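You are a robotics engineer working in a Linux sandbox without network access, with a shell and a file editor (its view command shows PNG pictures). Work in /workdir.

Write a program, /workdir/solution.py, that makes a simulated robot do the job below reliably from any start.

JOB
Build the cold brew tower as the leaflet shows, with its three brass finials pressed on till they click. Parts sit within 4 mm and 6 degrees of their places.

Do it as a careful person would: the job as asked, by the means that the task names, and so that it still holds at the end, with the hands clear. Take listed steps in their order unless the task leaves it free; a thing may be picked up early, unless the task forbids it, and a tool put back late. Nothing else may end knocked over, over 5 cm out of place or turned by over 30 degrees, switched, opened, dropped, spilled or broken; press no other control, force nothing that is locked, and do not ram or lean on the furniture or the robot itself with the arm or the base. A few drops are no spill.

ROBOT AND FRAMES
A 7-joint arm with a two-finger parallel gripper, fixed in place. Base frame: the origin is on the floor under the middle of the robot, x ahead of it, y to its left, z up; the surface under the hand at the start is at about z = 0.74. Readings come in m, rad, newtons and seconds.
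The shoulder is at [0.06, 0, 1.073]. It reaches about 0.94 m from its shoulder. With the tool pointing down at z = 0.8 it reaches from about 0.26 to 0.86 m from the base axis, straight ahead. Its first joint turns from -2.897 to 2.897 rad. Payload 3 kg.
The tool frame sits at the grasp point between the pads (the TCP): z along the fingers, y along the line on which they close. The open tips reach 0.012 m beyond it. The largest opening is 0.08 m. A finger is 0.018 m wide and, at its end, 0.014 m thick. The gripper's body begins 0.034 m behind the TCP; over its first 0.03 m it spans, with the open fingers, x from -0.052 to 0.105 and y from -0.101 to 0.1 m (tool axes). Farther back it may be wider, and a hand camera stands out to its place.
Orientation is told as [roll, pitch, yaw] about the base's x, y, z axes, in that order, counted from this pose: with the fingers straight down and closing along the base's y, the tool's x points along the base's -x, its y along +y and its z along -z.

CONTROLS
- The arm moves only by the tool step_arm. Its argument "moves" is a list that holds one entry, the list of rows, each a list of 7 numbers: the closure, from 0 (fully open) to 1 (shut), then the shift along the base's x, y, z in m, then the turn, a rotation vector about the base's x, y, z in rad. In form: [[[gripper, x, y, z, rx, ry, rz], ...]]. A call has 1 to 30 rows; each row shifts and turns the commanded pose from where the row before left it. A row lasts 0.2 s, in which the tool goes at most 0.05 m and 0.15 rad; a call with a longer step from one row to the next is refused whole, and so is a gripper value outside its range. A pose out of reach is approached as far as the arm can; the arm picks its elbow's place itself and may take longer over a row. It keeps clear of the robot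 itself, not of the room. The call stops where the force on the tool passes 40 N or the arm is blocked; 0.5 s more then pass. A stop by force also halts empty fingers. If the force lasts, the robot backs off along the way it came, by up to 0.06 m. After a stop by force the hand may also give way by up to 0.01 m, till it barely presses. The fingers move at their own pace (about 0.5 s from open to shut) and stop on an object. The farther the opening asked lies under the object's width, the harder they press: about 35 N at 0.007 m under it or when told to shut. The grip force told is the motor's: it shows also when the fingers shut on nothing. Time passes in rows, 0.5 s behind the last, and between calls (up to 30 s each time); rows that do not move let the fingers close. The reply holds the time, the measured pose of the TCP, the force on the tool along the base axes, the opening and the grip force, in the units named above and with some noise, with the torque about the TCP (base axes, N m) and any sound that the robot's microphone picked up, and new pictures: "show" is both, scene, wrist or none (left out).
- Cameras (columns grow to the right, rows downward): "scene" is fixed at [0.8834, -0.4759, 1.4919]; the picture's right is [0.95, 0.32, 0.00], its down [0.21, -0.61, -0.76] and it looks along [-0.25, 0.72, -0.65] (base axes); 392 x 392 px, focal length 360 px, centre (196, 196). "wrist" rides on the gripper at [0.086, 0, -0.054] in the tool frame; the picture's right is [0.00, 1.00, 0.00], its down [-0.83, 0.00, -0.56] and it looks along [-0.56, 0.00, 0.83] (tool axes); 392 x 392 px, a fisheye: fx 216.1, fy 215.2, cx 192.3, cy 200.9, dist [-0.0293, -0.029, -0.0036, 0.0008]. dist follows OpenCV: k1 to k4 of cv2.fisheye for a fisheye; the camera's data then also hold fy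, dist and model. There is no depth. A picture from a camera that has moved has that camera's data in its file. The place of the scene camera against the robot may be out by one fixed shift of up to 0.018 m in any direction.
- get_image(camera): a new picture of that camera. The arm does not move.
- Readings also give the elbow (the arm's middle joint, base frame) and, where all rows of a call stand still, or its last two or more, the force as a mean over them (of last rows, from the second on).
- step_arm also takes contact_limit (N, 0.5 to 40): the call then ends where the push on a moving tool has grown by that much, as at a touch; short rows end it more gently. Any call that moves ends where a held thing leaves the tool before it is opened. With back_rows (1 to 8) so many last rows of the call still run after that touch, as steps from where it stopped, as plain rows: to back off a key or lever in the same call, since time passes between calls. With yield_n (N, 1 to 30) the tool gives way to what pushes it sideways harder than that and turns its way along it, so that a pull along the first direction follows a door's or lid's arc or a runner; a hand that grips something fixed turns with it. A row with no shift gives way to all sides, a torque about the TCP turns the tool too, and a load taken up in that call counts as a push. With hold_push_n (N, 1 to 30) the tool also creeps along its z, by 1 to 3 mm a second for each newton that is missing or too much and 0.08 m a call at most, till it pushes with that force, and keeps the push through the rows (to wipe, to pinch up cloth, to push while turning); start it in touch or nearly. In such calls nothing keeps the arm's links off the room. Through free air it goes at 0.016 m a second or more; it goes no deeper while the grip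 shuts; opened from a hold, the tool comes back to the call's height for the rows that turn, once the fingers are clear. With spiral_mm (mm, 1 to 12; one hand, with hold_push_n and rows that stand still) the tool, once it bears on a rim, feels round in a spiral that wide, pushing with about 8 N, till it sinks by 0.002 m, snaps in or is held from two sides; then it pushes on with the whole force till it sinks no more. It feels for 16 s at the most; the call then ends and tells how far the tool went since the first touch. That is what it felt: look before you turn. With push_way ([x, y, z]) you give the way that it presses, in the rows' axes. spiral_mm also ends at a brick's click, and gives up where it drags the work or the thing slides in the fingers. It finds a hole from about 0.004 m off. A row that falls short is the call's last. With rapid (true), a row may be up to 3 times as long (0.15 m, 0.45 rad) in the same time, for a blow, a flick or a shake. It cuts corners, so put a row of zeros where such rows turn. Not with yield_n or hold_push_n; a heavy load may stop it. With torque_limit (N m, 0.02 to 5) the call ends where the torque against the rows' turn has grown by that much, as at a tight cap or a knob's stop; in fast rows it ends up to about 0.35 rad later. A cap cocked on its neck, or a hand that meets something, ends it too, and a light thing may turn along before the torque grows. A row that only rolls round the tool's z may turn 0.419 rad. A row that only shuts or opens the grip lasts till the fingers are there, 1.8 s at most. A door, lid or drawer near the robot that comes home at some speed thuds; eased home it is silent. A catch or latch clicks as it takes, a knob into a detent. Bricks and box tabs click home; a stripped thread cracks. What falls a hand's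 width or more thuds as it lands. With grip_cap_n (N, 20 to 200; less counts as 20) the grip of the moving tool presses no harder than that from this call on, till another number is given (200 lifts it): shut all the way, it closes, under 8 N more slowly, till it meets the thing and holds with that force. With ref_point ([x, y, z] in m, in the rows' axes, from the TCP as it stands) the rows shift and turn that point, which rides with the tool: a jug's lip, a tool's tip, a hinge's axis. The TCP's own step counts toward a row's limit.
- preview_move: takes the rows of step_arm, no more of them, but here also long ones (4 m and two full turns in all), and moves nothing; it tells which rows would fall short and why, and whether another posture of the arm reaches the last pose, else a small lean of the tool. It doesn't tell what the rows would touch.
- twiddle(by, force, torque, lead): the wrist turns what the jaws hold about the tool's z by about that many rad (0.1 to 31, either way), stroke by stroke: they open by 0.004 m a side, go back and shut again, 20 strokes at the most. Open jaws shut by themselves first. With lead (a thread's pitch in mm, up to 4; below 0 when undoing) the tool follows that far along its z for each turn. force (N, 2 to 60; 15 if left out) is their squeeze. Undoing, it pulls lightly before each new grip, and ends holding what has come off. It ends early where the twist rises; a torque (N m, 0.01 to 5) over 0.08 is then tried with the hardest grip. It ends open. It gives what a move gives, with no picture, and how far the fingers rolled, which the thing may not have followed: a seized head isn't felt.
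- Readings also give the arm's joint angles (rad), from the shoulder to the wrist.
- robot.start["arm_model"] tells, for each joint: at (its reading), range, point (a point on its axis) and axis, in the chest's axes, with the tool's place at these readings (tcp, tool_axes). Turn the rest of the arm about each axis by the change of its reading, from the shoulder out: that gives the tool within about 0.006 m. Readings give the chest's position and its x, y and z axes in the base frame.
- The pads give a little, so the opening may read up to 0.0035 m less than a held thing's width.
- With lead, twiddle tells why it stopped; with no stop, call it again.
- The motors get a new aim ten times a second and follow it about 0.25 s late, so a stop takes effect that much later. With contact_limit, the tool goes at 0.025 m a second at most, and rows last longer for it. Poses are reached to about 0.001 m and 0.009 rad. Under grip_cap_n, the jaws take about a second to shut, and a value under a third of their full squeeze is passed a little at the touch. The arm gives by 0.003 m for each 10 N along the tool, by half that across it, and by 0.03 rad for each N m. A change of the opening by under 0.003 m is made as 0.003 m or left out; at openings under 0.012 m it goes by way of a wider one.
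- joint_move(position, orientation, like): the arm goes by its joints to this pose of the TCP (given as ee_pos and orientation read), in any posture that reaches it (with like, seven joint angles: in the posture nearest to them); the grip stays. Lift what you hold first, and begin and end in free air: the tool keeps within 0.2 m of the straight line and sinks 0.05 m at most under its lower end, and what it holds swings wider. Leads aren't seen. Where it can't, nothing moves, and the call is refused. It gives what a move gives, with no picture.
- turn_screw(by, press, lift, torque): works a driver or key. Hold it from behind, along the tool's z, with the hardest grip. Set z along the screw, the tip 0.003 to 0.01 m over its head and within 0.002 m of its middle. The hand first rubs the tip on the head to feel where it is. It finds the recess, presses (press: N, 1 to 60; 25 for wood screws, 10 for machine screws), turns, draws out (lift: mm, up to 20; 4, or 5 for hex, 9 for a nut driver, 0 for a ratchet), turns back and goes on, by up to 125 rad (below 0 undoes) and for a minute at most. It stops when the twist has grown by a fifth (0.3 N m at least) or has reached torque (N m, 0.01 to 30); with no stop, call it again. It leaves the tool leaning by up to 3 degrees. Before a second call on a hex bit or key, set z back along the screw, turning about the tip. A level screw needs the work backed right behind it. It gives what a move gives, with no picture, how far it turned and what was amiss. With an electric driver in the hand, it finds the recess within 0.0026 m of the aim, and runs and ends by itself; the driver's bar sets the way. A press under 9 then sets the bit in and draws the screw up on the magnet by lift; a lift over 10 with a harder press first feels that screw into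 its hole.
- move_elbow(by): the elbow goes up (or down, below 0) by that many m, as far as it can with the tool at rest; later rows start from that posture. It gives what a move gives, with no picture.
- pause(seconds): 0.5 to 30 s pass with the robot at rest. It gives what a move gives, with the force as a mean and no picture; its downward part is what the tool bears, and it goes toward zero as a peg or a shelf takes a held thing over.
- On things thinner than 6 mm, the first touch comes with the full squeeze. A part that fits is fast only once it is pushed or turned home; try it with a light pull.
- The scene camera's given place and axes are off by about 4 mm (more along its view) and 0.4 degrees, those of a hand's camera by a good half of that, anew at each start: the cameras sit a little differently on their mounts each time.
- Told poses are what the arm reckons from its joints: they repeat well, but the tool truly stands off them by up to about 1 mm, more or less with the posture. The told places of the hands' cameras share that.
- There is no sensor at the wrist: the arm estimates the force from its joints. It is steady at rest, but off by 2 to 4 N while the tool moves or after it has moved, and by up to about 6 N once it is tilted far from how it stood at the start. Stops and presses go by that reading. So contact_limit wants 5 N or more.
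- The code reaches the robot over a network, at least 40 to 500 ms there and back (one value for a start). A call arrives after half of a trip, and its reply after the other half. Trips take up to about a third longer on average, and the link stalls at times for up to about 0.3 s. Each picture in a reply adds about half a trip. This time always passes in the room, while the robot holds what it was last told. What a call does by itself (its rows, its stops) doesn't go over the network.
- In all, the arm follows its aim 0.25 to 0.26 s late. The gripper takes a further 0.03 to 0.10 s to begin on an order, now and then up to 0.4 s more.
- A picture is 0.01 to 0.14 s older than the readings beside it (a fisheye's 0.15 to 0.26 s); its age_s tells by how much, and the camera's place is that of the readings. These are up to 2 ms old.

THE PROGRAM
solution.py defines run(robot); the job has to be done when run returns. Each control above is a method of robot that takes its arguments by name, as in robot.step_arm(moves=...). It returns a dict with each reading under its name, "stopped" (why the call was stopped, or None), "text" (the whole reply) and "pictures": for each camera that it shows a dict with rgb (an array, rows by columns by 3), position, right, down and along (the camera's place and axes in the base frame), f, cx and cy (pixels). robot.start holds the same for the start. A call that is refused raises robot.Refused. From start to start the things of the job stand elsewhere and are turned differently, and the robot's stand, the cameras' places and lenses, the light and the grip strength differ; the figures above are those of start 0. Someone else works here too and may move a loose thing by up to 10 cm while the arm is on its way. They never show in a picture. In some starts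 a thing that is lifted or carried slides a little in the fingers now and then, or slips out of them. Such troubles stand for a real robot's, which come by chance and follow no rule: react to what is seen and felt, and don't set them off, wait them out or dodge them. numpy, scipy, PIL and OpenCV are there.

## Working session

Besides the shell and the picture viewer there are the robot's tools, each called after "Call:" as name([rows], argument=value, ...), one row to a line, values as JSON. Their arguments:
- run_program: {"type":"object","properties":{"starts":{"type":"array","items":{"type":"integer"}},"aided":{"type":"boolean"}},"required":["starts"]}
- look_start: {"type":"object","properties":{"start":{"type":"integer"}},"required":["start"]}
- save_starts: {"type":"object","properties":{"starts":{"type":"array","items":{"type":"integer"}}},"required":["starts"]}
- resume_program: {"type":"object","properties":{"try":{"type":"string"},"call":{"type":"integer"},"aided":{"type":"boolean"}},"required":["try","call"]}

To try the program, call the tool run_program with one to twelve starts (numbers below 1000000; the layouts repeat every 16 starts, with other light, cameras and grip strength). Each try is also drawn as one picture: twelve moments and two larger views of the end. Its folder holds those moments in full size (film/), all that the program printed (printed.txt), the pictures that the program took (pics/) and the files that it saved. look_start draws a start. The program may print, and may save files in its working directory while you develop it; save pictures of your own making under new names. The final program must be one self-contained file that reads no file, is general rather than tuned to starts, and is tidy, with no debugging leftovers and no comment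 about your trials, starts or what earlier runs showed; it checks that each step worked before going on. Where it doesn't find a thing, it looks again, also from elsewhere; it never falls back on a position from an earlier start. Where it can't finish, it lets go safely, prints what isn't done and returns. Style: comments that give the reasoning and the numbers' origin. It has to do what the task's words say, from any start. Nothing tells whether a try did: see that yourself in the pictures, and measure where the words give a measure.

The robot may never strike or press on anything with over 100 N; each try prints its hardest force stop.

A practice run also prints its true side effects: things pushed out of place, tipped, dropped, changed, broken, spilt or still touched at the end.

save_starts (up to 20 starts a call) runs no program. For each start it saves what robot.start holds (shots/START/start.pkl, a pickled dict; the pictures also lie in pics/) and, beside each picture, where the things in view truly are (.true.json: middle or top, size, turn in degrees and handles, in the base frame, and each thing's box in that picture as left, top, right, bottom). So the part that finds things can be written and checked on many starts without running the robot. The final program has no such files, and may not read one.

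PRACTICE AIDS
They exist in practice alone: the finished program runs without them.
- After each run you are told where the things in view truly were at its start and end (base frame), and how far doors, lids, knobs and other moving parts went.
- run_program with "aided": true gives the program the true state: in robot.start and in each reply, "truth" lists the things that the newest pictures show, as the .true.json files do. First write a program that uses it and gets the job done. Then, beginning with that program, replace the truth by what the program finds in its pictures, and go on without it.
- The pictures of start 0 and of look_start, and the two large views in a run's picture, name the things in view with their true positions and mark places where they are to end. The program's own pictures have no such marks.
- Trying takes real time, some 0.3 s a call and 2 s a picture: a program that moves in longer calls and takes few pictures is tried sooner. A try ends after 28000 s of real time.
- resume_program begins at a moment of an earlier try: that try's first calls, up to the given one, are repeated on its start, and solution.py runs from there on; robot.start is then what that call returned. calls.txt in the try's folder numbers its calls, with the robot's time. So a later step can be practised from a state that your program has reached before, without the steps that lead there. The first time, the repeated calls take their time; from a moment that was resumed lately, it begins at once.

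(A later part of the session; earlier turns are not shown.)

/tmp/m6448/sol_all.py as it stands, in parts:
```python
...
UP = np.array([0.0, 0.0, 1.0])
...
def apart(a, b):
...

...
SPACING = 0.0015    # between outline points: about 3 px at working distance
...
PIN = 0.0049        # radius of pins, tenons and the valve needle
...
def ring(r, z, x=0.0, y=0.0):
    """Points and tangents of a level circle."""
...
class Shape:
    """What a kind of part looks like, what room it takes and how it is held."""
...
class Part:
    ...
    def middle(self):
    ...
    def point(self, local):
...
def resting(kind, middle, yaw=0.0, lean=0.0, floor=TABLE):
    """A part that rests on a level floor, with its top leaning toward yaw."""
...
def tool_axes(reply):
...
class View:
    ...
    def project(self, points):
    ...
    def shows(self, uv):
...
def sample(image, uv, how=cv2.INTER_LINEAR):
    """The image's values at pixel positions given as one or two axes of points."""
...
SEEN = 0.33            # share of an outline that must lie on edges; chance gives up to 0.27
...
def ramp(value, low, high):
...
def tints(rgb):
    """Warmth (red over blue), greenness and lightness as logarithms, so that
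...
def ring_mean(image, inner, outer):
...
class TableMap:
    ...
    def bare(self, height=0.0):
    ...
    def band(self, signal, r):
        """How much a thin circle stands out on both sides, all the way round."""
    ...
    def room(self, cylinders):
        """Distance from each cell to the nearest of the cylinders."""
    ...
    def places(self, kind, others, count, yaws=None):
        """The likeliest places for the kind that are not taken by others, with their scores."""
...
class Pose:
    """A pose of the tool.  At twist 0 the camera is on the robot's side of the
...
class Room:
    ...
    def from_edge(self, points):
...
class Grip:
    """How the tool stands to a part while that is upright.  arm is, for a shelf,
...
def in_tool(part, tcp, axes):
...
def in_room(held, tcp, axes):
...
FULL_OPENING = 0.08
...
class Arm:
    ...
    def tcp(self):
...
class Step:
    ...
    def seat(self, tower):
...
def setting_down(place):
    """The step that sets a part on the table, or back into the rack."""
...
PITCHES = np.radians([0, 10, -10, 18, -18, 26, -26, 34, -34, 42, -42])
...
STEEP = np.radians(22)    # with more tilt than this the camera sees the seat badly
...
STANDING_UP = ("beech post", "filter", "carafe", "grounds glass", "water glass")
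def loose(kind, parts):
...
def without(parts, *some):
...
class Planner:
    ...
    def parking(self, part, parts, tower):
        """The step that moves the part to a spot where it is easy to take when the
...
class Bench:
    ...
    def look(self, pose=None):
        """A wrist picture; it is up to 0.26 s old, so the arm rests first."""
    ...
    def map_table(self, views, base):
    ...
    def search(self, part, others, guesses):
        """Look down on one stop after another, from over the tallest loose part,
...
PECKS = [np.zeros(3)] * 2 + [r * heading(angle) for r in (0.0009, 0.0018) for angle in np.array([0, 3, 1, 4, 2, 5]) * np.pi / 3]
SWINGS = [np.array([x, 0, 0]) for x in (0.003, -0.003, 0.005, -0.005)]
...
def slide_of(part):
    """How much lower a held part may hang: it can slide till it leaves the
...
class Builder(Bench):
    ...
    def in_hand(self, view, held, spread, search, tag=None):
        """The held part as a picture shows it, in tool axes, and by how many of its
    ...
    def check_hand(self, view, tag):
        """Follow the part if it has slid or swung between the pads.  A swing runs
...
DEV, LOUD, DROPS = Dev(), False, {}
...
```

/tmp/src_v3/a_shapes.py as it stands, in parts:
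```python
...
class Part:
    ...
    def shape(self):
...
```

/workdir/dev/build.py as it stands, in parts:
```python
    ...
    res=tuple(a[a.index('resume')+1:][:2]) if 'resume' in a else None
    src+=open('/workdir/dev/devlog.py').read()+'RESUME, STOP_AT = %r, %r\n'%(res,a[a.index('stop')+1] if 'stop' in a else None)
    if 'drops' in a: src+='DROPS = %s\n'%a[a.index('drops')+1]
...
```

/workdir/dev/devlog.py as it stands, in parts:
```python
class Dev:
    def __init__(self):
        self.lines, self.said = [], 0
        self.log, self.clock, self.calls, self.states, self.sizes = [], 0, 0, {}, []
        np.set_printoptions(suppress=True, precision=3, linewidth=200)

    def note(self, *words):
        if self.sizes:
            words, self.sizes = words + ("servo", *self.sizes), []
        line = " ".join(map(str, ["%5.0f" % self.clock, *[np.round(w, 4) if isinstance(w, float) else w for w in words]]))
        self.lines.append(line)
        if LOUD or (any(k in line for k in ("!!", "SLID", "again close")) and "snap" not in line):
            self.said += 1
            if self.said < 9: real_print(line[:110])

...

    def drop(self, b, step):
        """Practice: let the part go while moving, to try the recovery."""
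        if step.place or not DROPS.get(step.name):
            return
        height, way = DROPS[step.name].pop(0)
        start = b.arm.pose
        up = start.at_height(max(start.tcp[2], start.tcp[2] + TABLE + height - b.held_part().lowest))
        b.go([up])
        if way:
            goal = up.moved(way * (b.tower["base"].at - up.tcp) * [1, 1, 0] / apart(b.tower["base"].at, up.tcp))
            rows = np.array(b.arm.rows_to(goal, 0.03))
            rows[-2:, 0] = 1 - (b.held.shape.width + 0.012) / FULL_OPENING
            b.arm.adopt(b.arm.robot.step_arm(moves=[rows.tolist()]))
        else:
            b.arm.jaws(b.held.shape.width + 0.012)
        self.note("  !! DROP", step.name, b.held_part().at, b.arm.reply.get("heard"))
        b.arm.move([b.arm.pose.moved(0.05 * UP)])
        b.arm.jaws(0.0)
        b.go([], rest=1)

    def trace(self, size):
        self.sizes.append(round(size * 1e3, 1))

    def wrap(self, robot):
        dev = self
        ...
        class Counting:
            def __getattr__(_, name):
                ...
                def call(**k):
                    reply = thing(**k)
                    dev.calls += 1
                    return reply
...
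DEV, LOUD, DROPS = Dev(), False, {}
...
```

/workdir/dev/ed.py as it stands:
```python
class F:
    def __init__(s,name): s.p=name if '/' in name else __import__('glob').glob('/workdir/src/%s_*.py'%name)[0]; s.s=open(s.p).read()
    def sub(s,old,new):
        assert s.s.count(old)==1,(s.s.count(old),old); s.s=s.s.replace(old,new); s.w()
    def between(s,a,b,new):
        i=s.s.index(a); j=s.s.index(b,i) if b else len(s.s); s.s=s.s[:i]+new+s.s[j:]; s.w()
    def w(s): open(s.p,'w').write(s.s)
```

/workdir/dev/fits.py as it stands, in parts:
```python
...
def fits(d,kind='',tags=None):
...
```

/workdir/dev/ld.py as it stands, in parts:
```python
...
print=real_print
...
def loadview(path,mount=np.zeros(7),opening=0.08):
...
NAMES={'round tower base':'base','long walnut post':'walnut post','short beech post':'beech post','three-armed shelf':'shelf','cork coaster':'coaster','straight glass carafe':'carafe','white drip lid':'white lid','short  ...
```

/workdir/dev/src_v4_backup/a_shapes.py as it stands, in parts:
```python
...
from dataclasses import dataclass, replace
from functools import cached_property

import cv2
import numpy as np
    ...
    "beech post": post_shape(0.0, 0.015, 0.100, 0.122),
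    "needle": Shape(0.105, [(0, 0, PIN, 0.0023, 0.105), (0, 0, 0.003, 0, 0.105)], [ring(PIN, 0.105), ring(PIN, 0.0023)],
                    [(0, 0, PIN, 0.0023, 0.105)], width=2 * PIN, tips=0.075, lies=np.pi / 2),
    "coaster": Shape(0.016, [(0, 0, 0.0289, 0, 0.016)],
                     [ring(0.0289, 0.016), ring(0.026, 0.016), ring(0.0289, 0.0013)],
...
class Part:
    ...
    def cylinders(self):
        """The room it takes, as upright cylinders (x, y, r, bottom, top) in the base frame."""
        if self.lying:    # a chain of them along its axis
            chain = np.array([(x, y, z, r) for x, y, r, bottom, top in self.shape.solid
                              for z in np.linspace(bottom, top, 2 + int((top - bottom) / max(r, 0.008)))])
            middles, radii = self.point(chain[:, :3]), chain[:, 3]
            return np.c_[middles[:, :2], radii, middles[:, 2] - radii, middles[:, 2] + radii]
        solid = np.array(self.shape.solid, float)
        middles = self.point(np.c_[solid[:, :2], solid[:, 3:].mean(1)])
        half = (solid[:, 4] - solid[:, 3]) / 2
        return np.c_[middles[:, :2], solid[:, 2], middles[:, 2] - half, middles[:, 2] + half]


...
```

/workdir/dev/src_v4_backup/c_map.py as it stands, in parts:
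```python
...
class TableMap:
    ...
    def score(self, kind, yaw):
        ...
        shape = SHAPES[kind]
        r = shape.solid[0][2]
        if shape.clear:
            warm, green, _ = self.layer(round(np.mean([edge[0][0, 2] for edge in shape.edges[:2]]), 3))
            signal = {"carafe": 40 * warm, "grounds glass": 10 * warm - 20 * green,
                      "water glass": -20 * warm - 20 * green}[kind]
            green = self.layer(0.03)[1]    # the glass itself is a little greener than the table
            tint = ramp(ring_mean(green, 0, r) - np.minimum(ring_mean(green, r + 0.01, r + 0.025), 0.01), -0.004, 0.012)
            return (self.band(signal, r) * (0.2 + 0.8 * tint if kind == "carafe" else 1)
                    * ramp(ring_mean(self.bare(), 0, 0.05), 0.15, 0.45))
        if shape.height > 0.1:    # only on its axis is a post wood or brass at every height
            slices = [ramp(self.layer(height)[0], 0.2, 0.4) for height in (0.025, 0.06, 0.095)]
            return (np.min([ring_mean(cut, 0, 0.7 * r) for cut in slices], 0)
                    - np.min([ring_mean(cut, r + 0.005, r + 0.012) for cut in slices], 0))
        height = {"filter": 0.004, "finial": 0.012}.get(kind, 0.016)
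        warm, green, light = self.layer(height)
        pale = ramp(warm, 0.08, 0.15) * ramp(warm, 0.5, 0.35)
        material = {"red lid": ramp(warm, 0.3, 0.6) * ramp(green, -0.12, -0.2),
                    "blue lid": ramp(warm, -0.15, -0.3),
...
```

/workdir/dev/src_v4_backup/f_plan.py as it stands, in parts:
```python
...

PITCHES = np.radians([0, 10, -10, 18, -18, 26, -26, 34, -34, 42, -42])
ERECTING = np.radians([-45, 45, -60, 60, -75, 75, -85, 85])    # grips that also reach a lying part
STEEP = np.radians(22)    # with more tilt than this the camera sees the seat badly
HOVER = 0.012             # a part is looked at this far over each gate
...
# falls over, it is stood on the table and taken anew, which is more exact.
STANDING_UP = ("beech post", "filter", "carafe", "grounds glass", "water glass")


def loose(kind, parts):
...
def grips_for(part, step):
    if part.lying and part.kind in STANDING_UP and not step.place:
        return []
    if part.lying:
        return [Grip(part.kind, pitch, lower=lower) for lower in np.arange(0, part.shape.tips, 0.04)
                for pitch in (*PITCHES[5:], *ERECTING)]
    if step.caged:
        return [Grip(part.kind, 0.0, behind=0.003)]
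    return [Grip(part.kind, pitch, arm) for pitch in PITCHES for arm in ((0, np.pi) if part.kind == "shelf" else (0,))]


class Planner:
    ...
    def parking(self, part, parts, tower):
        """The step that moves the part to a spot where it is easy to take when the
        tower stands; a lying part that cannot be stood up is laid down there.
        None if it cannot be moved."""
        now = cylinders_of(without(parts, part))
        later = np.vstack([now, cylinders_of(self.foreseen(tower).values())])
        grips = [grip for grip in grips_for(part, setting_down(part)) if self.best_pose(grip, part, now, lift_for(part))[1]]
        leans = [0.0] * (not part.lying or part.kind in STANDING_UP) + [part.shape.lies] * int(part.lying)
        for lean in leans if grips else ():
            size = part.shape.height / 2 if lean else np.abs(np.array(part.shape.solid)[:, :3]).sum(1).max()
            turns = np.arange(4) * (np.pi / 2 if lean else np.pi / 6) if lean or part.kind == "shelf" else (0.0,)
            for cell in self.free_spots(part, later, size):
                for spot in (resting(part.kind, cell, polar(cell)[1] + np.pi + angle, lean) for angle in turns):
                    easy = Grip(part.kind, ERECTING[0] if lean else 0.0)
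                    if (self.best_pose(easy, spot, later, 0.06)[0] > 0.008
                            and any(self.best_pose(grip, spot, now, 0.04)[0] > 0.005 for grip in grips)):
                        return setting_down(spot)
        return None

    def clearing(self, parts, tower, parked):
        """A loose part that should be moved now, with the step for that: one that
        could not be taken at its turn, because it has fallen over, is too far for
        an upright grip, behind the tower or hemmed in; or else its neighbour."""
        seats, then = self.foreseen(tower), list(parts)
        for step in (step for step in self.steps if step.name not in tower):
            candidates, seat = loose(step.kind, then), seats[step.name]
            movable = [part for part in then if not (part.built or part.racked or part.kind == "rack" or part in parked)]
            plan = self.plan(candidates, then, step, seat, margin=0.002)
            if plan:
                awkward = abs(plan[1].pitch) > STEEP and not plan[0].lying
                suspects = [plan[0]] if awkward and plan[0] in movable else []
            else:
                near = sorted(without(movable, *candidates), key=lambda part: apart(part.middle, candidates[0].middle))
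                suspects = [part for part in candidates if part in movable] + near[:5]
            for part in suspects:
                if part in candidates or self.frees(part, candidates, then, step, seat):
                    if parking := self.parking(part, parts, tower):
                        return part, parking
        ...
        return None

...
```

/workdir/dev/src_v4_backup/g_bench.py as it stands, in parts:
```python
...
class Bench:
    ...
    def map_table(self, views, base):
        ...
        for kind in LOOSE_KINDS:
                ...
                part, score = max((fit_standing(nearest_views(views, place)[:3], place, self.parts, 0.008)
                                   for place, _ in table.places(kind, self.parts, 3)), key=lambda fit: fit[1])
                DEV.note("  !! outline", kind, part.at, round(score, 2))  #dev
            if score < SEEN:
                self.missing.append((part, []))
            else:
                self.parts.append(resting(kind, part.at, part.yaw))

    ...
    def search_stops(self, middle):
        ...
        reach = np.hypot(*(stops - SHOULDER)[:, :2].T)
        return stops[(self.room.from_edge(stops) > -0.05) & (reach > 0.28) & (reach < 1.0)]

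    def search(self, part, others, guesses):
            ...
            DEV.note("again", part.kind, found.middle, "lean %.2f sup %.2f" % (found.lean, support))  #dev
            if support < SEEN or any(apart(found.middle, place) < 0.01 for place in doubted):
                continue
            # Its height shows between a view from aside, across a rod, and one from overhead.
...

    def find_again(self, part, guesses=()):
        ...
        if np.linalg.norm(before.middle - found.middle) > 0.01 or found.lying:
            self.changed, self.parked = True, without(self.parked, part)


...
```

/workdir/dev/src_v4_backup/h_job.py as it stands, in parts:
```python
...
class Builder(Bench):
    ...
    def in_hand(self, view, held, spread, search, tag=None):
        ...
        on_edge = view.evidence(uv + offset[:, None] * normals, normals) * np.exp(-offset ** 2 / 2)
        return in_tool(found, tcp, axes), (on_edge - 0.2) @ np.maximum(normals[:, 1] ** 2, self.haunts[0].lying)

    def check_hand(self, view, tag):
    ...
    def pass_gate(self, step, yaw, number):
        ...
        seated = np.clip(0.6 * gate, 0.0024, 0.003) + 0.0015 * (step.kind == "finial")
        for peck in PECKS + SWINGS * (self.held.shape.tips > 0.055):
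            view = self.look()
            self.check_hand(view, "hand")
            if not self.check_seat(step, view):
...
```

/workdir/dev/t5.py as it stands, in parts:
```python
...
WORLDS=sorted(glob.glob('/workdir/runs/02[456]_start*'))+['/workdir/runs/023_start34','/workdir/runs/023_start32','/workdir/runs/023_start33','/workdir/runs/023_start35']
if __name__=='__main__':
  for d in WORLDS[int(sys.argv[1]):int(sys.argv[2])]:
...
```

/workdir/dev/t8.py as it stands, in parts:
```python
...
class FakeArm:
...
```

```bash
cd /workdir/dev && python3 - <<'EOF'
from ed import F
f=F('a')
f.sub('''    "needle": Shape(0.105, [(0, 0, PIN, 0.0023, 0.105), (0, 0, 0.003, 0, 0.105)], [ring(PIN, 0.105), ring(PIN, 0.0023)],
                    [(0, 0, PIN, 0.0023, 0.105)], width=2 * PIN, tips=0.075, lies=np.pi / 2),
''','''    "needle": Shape(0.105, [(0, 0, PIN, 0.0023, 0.104), (0, 0, 0.003, 0, 0.105)], [ring(0.0039, 0.105), ring(PIN, 0.0023)],
                    [(0, 0, PIN, 0.0023, 0.104)], width=2 * PIN, tips=0.075, lies=np.pi / 2),
''')
f=F('c')
f.sub('''            return (self.band(signal, r) * (0.2 + 0.8 * tint if kind == "carafe" else 1)
                    * ramp(ring_mean(self.bare(), 0, 0.05), 0.15, 0.45))
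''','''            band = self.band(signal, r) * (0.2 + 0.8 * tint if kind == "carafe" else 1)
            disc = ramp(ring_mean(green, 0.012, r) - np.maximum(ring_mean(green, r + 0.004, r + 0.015), 0), 0, 0.03)
            return (np.maximum(band, 0) + 0.5 * disc) * ramp(ring_mean(self.bare(), 0, 0.05), 0.15, 0.45)
''')
f=F('f')
f.sub('''PITCHES = np.radians([0, 10, -10, 18, -18, 26, -26, 34, -34, 42, -42])
ERECTING = np.radians([-45, 45, -60, 60, -75, 75, -85, 85])    # grips that also reach a lying part
''','''PITCHES = np.radians([0, 10, -10, 18, -18, 26, -26, 34, -34, 42, -42, 50, -50])
ERECTING = np.r_[PITCHES[5:], np.radians([60, -60, 75, -75, 85, -85])]    # grips that also reach a lying part
''')
f.sub('''        return [Grip(part.kind, pitch, lower=lower) for lower in np.arange(0, part.shape.tips, 0.04)
                for pitch in (*PITCHES[5:], *ERECTING)]
''','''        return [Grip(part.kind, pitch, lower=lower) for lower in np.arange(0, part.shape.tips, 0.04) for pitch in ERECTING]
''')
f.sub('''STANDING_UP = ("beech post", "filter", "carafe", "grounds glass", "water glass")
''','''STANDING_UP = ("beech post", "filter", "carafe", "grounds glass", "water glass")
TIPPY = ("walnut post", "needle")    # too slim a foot to be stood on the table
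''')
f.sub('''        leans = [0.0] * (not part.lying or part.kind in STANDING_UP) + [part.shape.lies] * int(part.lying)
''','''        stands = part.kind in STANDING_UP or not (part.lying or part.kind in TIPPY)
        leans = [0.0] * stands + [part.shape.lies] * bool(part.lying or not stands)
''')
f.sub("Grip(part.kind, ERECTING[0] if lean else 0.0)","Grip(part.kind, -np.pi / 4 if lean else 0.0)")
f.between('''            movable = [part for part in then if''',None,'''            movable = [part for part in then if not (part.built or part.kind == "rack" or part in parked)]
            plan = self.plan(candidates, then, step, seat, margin=0.002)
            if plan is None:
                suspects = chain((part for part in candidates if not part.racked),
                                 self.blockers(candidates, movable, then, parts, step, seats))
            else:
                suspects = [plan[0]] if abs(plan[1].pitch) > STEEP and not (plan[0].lying or plan[0].racked) else []
            for part in suspects:
                if part in movable and (parking := self.parking(part, parts, tower)):
                    return part, parking
            then = without(then, plan[0] if plan else candidates[0]) + [seat]
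        return None

    def blockers(self, candidates, movable, then, now, step, seats):
        """The fewest neighbours that have to go so that a candidate can be taken at
        its turn, or at least be moved, then or now.  The rack is emptied last."""
        for part in candidates:
            near = sorted(without(movable, part), key=lambda other: apart(other.middle, part.middle))[:7]
            for parts, goal in ((then, step), (then, setting_down(part)), (now, setting_down(part))):
                if self.plan([part], without(parts, *near), goal, goal.seat(seats)):
                    for other in sorted(near[::-1], key=lambda other: not other.racked):
                        if self.plan([part], without(parts, *without(near, other)), goal, goal.seat(seats)):
                            near.remove(other)
                    yield from near
                    return
''')
f.sub("an upright grip, behind the tower or hemmed in; or else its neighbour.","an upright grip, behind the tower or hemmed in; or else what hems it in.")
f=F('a')
f.sub("from functools import cached_property\n","from functools import cached_property\nfrom itertools import chain\n")
f.sub('''        if self.lying:    # a chain of them along its axis
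            chain = np.array([(x, y, z, r) for x, y, r, bottom, top in self.shape.solid
                              for z in np.linspace(bottom, top, 2 + int((top - bottom) / max(r, 0.008)))])
            middles, radii = self.point(chain[:, :3]), chain[:, 3]
''','''        if self.lying:    # a row of them along its axis
            row = np.array([(x, y, z, r) for x, y, r, bottom, top in self.shape.solid
                            for z in np.linspace(bottom, top, 2 + int((top - bottom) / max(r, 0.008)))])
            middles, radii = self.point(row[:, :3]), row[:, 3]
''')
f=F('g')
f.sub("for place, _ in table.places(kind, self.parts, 3)), key","for place, _ in table.places(kind, self.parts, 5)), key")
f.sub('''            if score < SEEN:
                self.missing.append((part, []))
''','''            if score < SEEN:    # the search then spreads out from the base
                self.missing.append((resting(kind, base.at), []))
''')
f.sub("(reach > 0.28) & (reach < 1.0)","(reach > 0.34) & (reach < 1.0)")
f.sub('''            if support < SEEN or any(apart(found.middle, place) < 0.01 for place in doubted):
''','''            if (support < SEEN or self.room.from_edge(found.middle[None])[0] < -0.02
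                    or any(apart(found.middle, place) < 0.01 for place in doubted)):
''')
f.sub("self.changed, self.parked = True, without(self.parked, part)","self.changed, self.parked = True, []")
f=F('h')
f.sub('''        return in_tool(found, tcp, axes), (on_edge - 0.2) @ np.maximum(normals[:, 1] ** 2, self.haunts[0].lying)
''','''        score = (on_edge - 0.2) @ np.maximum(normals[:, 1] ** 2, self.haunts[0].lying)
        if held.kind in ("finial", "needle"):
            # These show few such edges.  But brass is warm or dark, so where the top
            # should be and the picture is pale, the part is not.
            top = view.project(found.point((found.shape.height - np.arange(0.002, 0.015, SPACING))[:, None] * UP))
            warm, _, light = tints(sample(view.rgb, top)).T
            score -= (ramp(warm, 0.3, 0.15) * ramp(light, 3.9, 4.3)) @ view.shows(top)
        return in_tool(found, tcp, axes), score
''')
f.sub('''        for peck in PECKS + SWINGS * (self.held.shape.tips > 0.055):
            view = self.look()
''','''        for tries, peck in enumerate(PECKS + SWINGS * (self.held.shape.tips > 0.055)):
            if step.place and tries == 2:    # it is down, and hangs lower in the fingers than was seen
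                seated = gate - 0.004 if gate else slide_of(self.held)
            view = self.look()
''')
EOF
cat t10.py | head -40; cat > t13.py <<'EOF'
from t5 import *
import t5
WORLDS[:]=sorted(glob.glob('/workdir/runs/029_start*'))
exec(open('t5.py').read().split("if __name__=='__main__':")[1].replace('\n  ','\n'))
EOF
(python3 t13.py 0 6 > /tmp/o1 2>&1 &  python3 t13.py 6 12 > /tmp/o2 2>&1; wait; cat /tmp/o1 /tmp/o2)
```

```text
from t8 import *
import collections
T=collections.defaultdict(list)
for d in sys.argv[1:]:
    F=fits(d,'',['ref','hand','touch']); B=Builder.__new__(Builder); B.arm=A=FakeArm(); seen=set(); S.DEV.fit=lambda *a,**k:None; n=0
    for f in F:
        if f['file'] in seen: continue
        seen.add(f['file']); k=f['before'].kind
        r=f['reply']; A.tcp=np.array(r['ee_pos']); A.axes=tool_axes(r); A.pose=Pose(A.tcp,r['orientation'][2],r['orientation'][1]); B.parts=f['others']
        if f['tag']=='ref':
            H=in_tool(f['before'],A.tcp,A.axes); B.first_seen,pts=B.in_hand(f['view'],H,(0.001,0.001,0.0007,0,0.005,0),()); H.at[1]=B.first_seen.at[1]=0; n=0
        elif n<3:
            n+=1; B.held=H; B.last_seen=B.first_seen; res=[]; S.DEV.hand=lambda tag,b,v,fits,found: res.append(fits)
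            B.check_hand(f['view'],'hand'); R=res[0]
            T[k].append((d[-2:],f['file'][-13:-10],R[0][0],R[2][0]-R[0][0],R[3][0]-max(R[0][0],R[2][0]),(R[2][1].at-R[0][1].at)[2]*1e3,(R[3][1].at-R[0][1].at)[::2]*1e3))
pickle.dump(dict(T),open('/tmp/t10_%s.pkl'%sys.argv[1][-2:],'wb'))
0 t 11 2 PARK filter r0.88 p-34 ->r0.72; PARK blue lid r0.83 p-18 ->r0.65
Traceback (most recent call last):
  File "/workdir/dev/t13.py", line 4, in <module>
    exec(open('t5.py').read().split("if __name__=='__main__':")[1].replace('\n  ','\n'))
    ~~~~^^^^^^^^^^^^^^^^^^^^^^^^^^^^^^^^^^^^^^^^^^^^^^^^^^^^^^^^^^^^^^^^^^^^^^^^^^^^^^^^
  File "<string>", line 5, in <module>
  File "/tmp/m6719/sol_all.py", line 1402, in clearing
    then = without(then, plan[0] if plan else candidates[0]) + [seat]
                                              ~~~~~~~~~~^^^
IndexError: list index out of range
6 t 5 2 PARK coaster r0.74 p0 ->r0.63; walnut post 3 r0.85 p-18 t0.0 c15
7 t 11 2 PARK white lid r0.58 p0 ->r0.52; PARK finial r0.69 p0 ->r0.68; walnut post 2 r0.84 p-18 t0.3 c14; walnut post 3 r0.86 p-26 t0.0 c23
8 t 10 2 PARK water glass r0.74 p0 ->r0.56
9 t 10 2 PARK blue lid r0.85 p-26 ->r0.59; water glass r0.85 p-18 t0.0 c63
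10 t 10 2 PARK blue lid r0.74 p0 ->r0.67; walnut post 3 r0.84 p-18 t0.0 c25
11 t 13 3 PARK filter r0.72 p0 ->r0.73; PARK carafe r0.89 p-42 ->r0.44; PARK blue lid r0.79 p0 ->r0.67; upper shelf r0.87 p18 t2.6 c4; water glass r0.73 p18 t-0.7 c17
```

```bash
cd /workdir/dev && cat > t16.py <<'EOF'
"""survey replay: glass scores against truth"""
from ld import *
import re
for d in sorted(glob.glob('/workdir/runs/02[569]_start*'))[int(sys.argv[1])::2]:
    t=open(d+'/notes.txt').read(); m=re.search(r'calibrated \[(.*?)\] \[(.*?)\] (\S+)',t)
    mount=np.array(m[1].split(),float)*1e-3; base=resting('base',np.array(m[2].split(),float),float(m[3]))
    views=[loadview(f,mount) for f in sorted(glob.glob(d+'/pics/*_wrist.png'))[1:16]]
    truth={NAMES.get(x['name']):x['centre'] for x in json.load(open('/workdir/shots/%d/pics/000_scene.true.json'%(int(d[-2:])%16)))['things']}
    B=Bench.__new__(Bench); B.missing=[]; DEV.lines=[]; DEV.said=99; B.map_table(views,base)
    out=[]
    for k in ('grounds glass','water glass','carafe'):
        p=loose(k,B.parts); out.append('%s %s %s'%(k[:5],'%.0f'%(apart(p[0].at,truth[k])*1e3) if p and k in truth else None,[l.split()[-1] for l in DEV.lines if k in l]))
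    print(d[-2:],*out,[p[0].kind for p in B.missing])
EOF
(python3 t16.py 0 > /tmp/o1 2>&1 &  python3 t16.py 1 > /tmp/o2 2>&1; wait; cat /tmp/o1 /tmp/o2)
```

```text
36 groun 1 ['1.79'] water 1 ['1.49'] caraf 1 ['1.84'] []
62 groun 2 ['2.04'] water 3 ['1.11'] caraf 2 ['2.1'] []
37 groun 1 ['1.73'] water 1 ['1.36'] caraf 0 ['1.69'] []
40 groun 3 ['1.59'] water 2 ['1.22'] caraf 3 ['1.32'] []
42 groun 1 ['1.72'] water 1 ['1.62'] caraf 1 ['2.0'] []
44 groun 2 ['0.99'] water 2 ['1.18'] caraf 1 ['1.51'] []
48 groun 1 ['2.02'] water 3 ['1.51'] caraf 2 ['1.79'] []
50 groun 1 ['2.06'] water 1 ['1.11'] caraf 0 ['2.09'] []
52 groun 1 ['2.12'] water 1 ['1.49'] caraf 1 ['1.69'] []
54 groun 0 ['2.34'] water 1 ['1.5'] caraf 1 ['1.89'] []
56 groun 1 ['2.04'] water 2 ['1.68'] caraf 1 ['1.83'] []
58 groun 1 ['2.15'] water 0 ['1.76'] caraf 1 ['1.93'] []
39 groun 1 ['1.66'] water 0 ['1.49'] caraf 0 ['2.35'] []
63 groun 0 ['1.66'] water 1 ['1.34'] caraf 1 ['1.72'] []
38 groun 1 ['2.04'] water 1 ['1.25'] caraf 1 ['1.73'] []
41 groun 1 ['1.78'] water 1 ['1.62'] caraf 1 ['1.67'] []
43 groun 1 ['1.29'] water 1 ['1.66'] caraf 2 ['1.22'] []
45 groun 2 ['1.81'] water 2 ['1.18'] caraf 1 ['1.9'] []
49 groun 1 ['1.59'] water 2 ['0.36', '0.5'] caraf 1 ['1.0'] []
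51 groun 1 ['1.31'] water 0 ['0.86'] caraf 1 ['1.36'] []
53 groun 1 ['1.58'] water 2 ['1.34'] caraf 0 ['1.69'] []
55 groun 1 ['1.49'] water 1 ['1.32'] caraf 1 ['2.27'] []
57 groun 1 ['1.55'] water 0 ['1.42'] caraf 1 ['1.97'] []
59 groun 1 ['1.37'] water 0 ['1.94'] caraf 1 ['1.46'] []
```

```bash
cd /workdir/dev && cat > t17.py <<'EOF'
"""in-hand check on logged finial / needle views: points of no slide, best slide"""
from t8 import *
for d in sorted(glob.glob('/workdir/runs/029_start*'))[int(sys.argv[1])::2]:
  out=[]
  for kind in ('finial','needle'):
    F=fits(d,kind,['ref','hand','touch']); B=Builder.__new__(Builder); B.arm=A=FakeArm(); seen=set(); S.DEV.fit=lambda *a,**k:None
    for f in F:
        if f['file'] in seen: continue
        seen.add(f['file'])
        r=f['reply']; A.tcp=np.array(r['ee_pos']); A.axes=tool_axes(r); A.pose=Pose(A.tcp,r['orientation'][2],r['orientation'][1]); B.parts=f['others']
        if f['tag']=='ref':
            B.haunts=[f['before']]; H=in_tool(f['before'],A.tcp,A.axes); B.first_seen,pts=B.in_hand(f['view'],H,(0.001,0.001,0.0007,0,0.005,0),()); H.at[1]=B.first_seen.at[1]=0; out.append('|'+kind[0])
        else:
            B.held=H; B.last_seen=B.first_seen; res=[]; S.DEV.hand=lambda tag,b,v,fits,found: res.append(fits)
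            B.check_hand(f['view'],'hand'); R=res[0]; j=2+int(R[3][0]>R[2][0])
            out.append('%.0f%+.0f'%(R[0][0],R[j][0]-R[0][0])+('(%.1f)'%((R[j][1].at-R[0][1].at)[2]*1e3) if R[j][0]>R[0][0] else ''))
  print(d[-2:],*out)
EOF
(python3 t17.py 0 > /tmp/o1 2>&1 &  python3 t17.py 1 > /tmp/o2 2>&1; wait; cat /tmp/o1 /tmp/o2)
```

```text
48 |f 12-3 9-3 |f 10-3 7-3 |f 12-3 12-3 |n 9-3 7-3 6-3
50 |f 12-3 10-2 |f 14-3 8-3 |f 10-3 11-3 |f 11-2 10-3 |n 7-2 7-3 6-3
52 |f 12-0 11-3 |f 12-3 9-3 |f |f 8-3 9-3 |n 7-0 8-3 6-2
54 |f 13-3 6-3 |f 13-3 13-3 |f 8+0(0.6) 10-2 |n 9-3 6-3 5-3
56 |f 11-2 3-1 |f 8-1 7-2 |f 10-3 12-3 |n 8-3 4-4 6-3
58 |f 13-3 7-3 |f 11-3 10-3 |f 10-3 12-3 |n -9+14(14.4) -8+11(14.3) -9+5(14.2)
49 |f 11-3 11-2 |f 10-1 11-3 |f 15-3 9-3 |f 12-3 11-3 |n 8-3 6-3 6-3
51 |f 13-3 7-3 |f 12-3 10-3 |f 7-3 5-3 |n 5-3 5-3 5-3
53 |f 11-3 11-3 |f -4+7(12.3) -5+7(11.8) |f 8-3 11-3 |f 8-3 7-2 |n 8-3 6-3 5-3
55 |f 13-3 7-3 |f 10-3 9-3 |f 10-3 10-3 |f 11-3 13-3 |n 9-3 6-2 6-3
57 |f 12-3 8-3 |f 11-3 11-3 |f |f 15-3 10-3 |n 8-3 4-2 6-3
59 |f 9-0 9-3 |f 9-3 10-3 |f 5+2(-1.2) 4+4(-1.1)
```

```bash
cd /workdir/dev && python3 - <<'EOF'
from ed import F
f=F('/workdir/dev/devlog.py')
f.between('''    def drop(self, b, step):''','''    def trace(''','''    def drop(self, b, step):
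        """Practice: let the part go somewhere along its carry, to try the recovery."""
        if step.place or not DROPS.get(step.name):
            return
        low, high = DROPS[step.name].pop(0)
        self.pending = [np.random.default_rng(int(abs(b.arm.tcp[0]) * 1e6)).integers(low, high + 1), b]

    def dropping(self, thing, k):
        rows, (n, b) = np.array(k["moves"][0]), self.pending
        if len(rows) < n + 2 and "contact_limit" not in k:
            self.pending[0] = max(n - len(rows), 0)
            return thing(**k)
        self.pending = None
        if "contact_limit" in k:
            return thing(**k)
        rows = rows[:n + 2]
        rows[-2:, 0] = 1 - (b.held.shape.width + 0.008) / FULL_OPENING
        first = thing(moves=[rows.tolist() + [[rows[-1, 0], 0, 0, 0.02, 0, 0, 0]]])
        reply = dict(thing(moves=[[[1.0, 0, 0, 0, 0, 0, 0]] * 3]))
        self.note("  !! DROP", b.held.kind, n, in_room(b.held, np.array(first["ee_pos"]), tool_axes(first)).at - 0.02 * UP, first.get("heard"), reply["opening"])
        reply["stopped"] = "the held thing left the tool"
        return reply

''')
f.sub('''                    reply = thing(**k)
''','''                    reply = dev.dropping(thing, k) if dev.pending and name == "step_arm" else thing(**k)
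''')
f.sub("self.lines, self.said = [], 0","self.lines, self.said, self.pending = [], 0, None")
f.sub('''if LOUD or (any(k in line for k in ("!!", "SLID", "again close")) and "snap" not in line):''','''if LOUD or (any(k in line for k in ("!!", "SLID", "again close")) and "snap" not in line and "left the tool" not in line):''')
EOF
cd .. && python3 dev/build.py stop coaster drops '{"walnut post 1":[(2,9)],"walnut post 2":[(4,14)],"walnut post 3":[(2,14)]}'
```

```text
2253 lines
```

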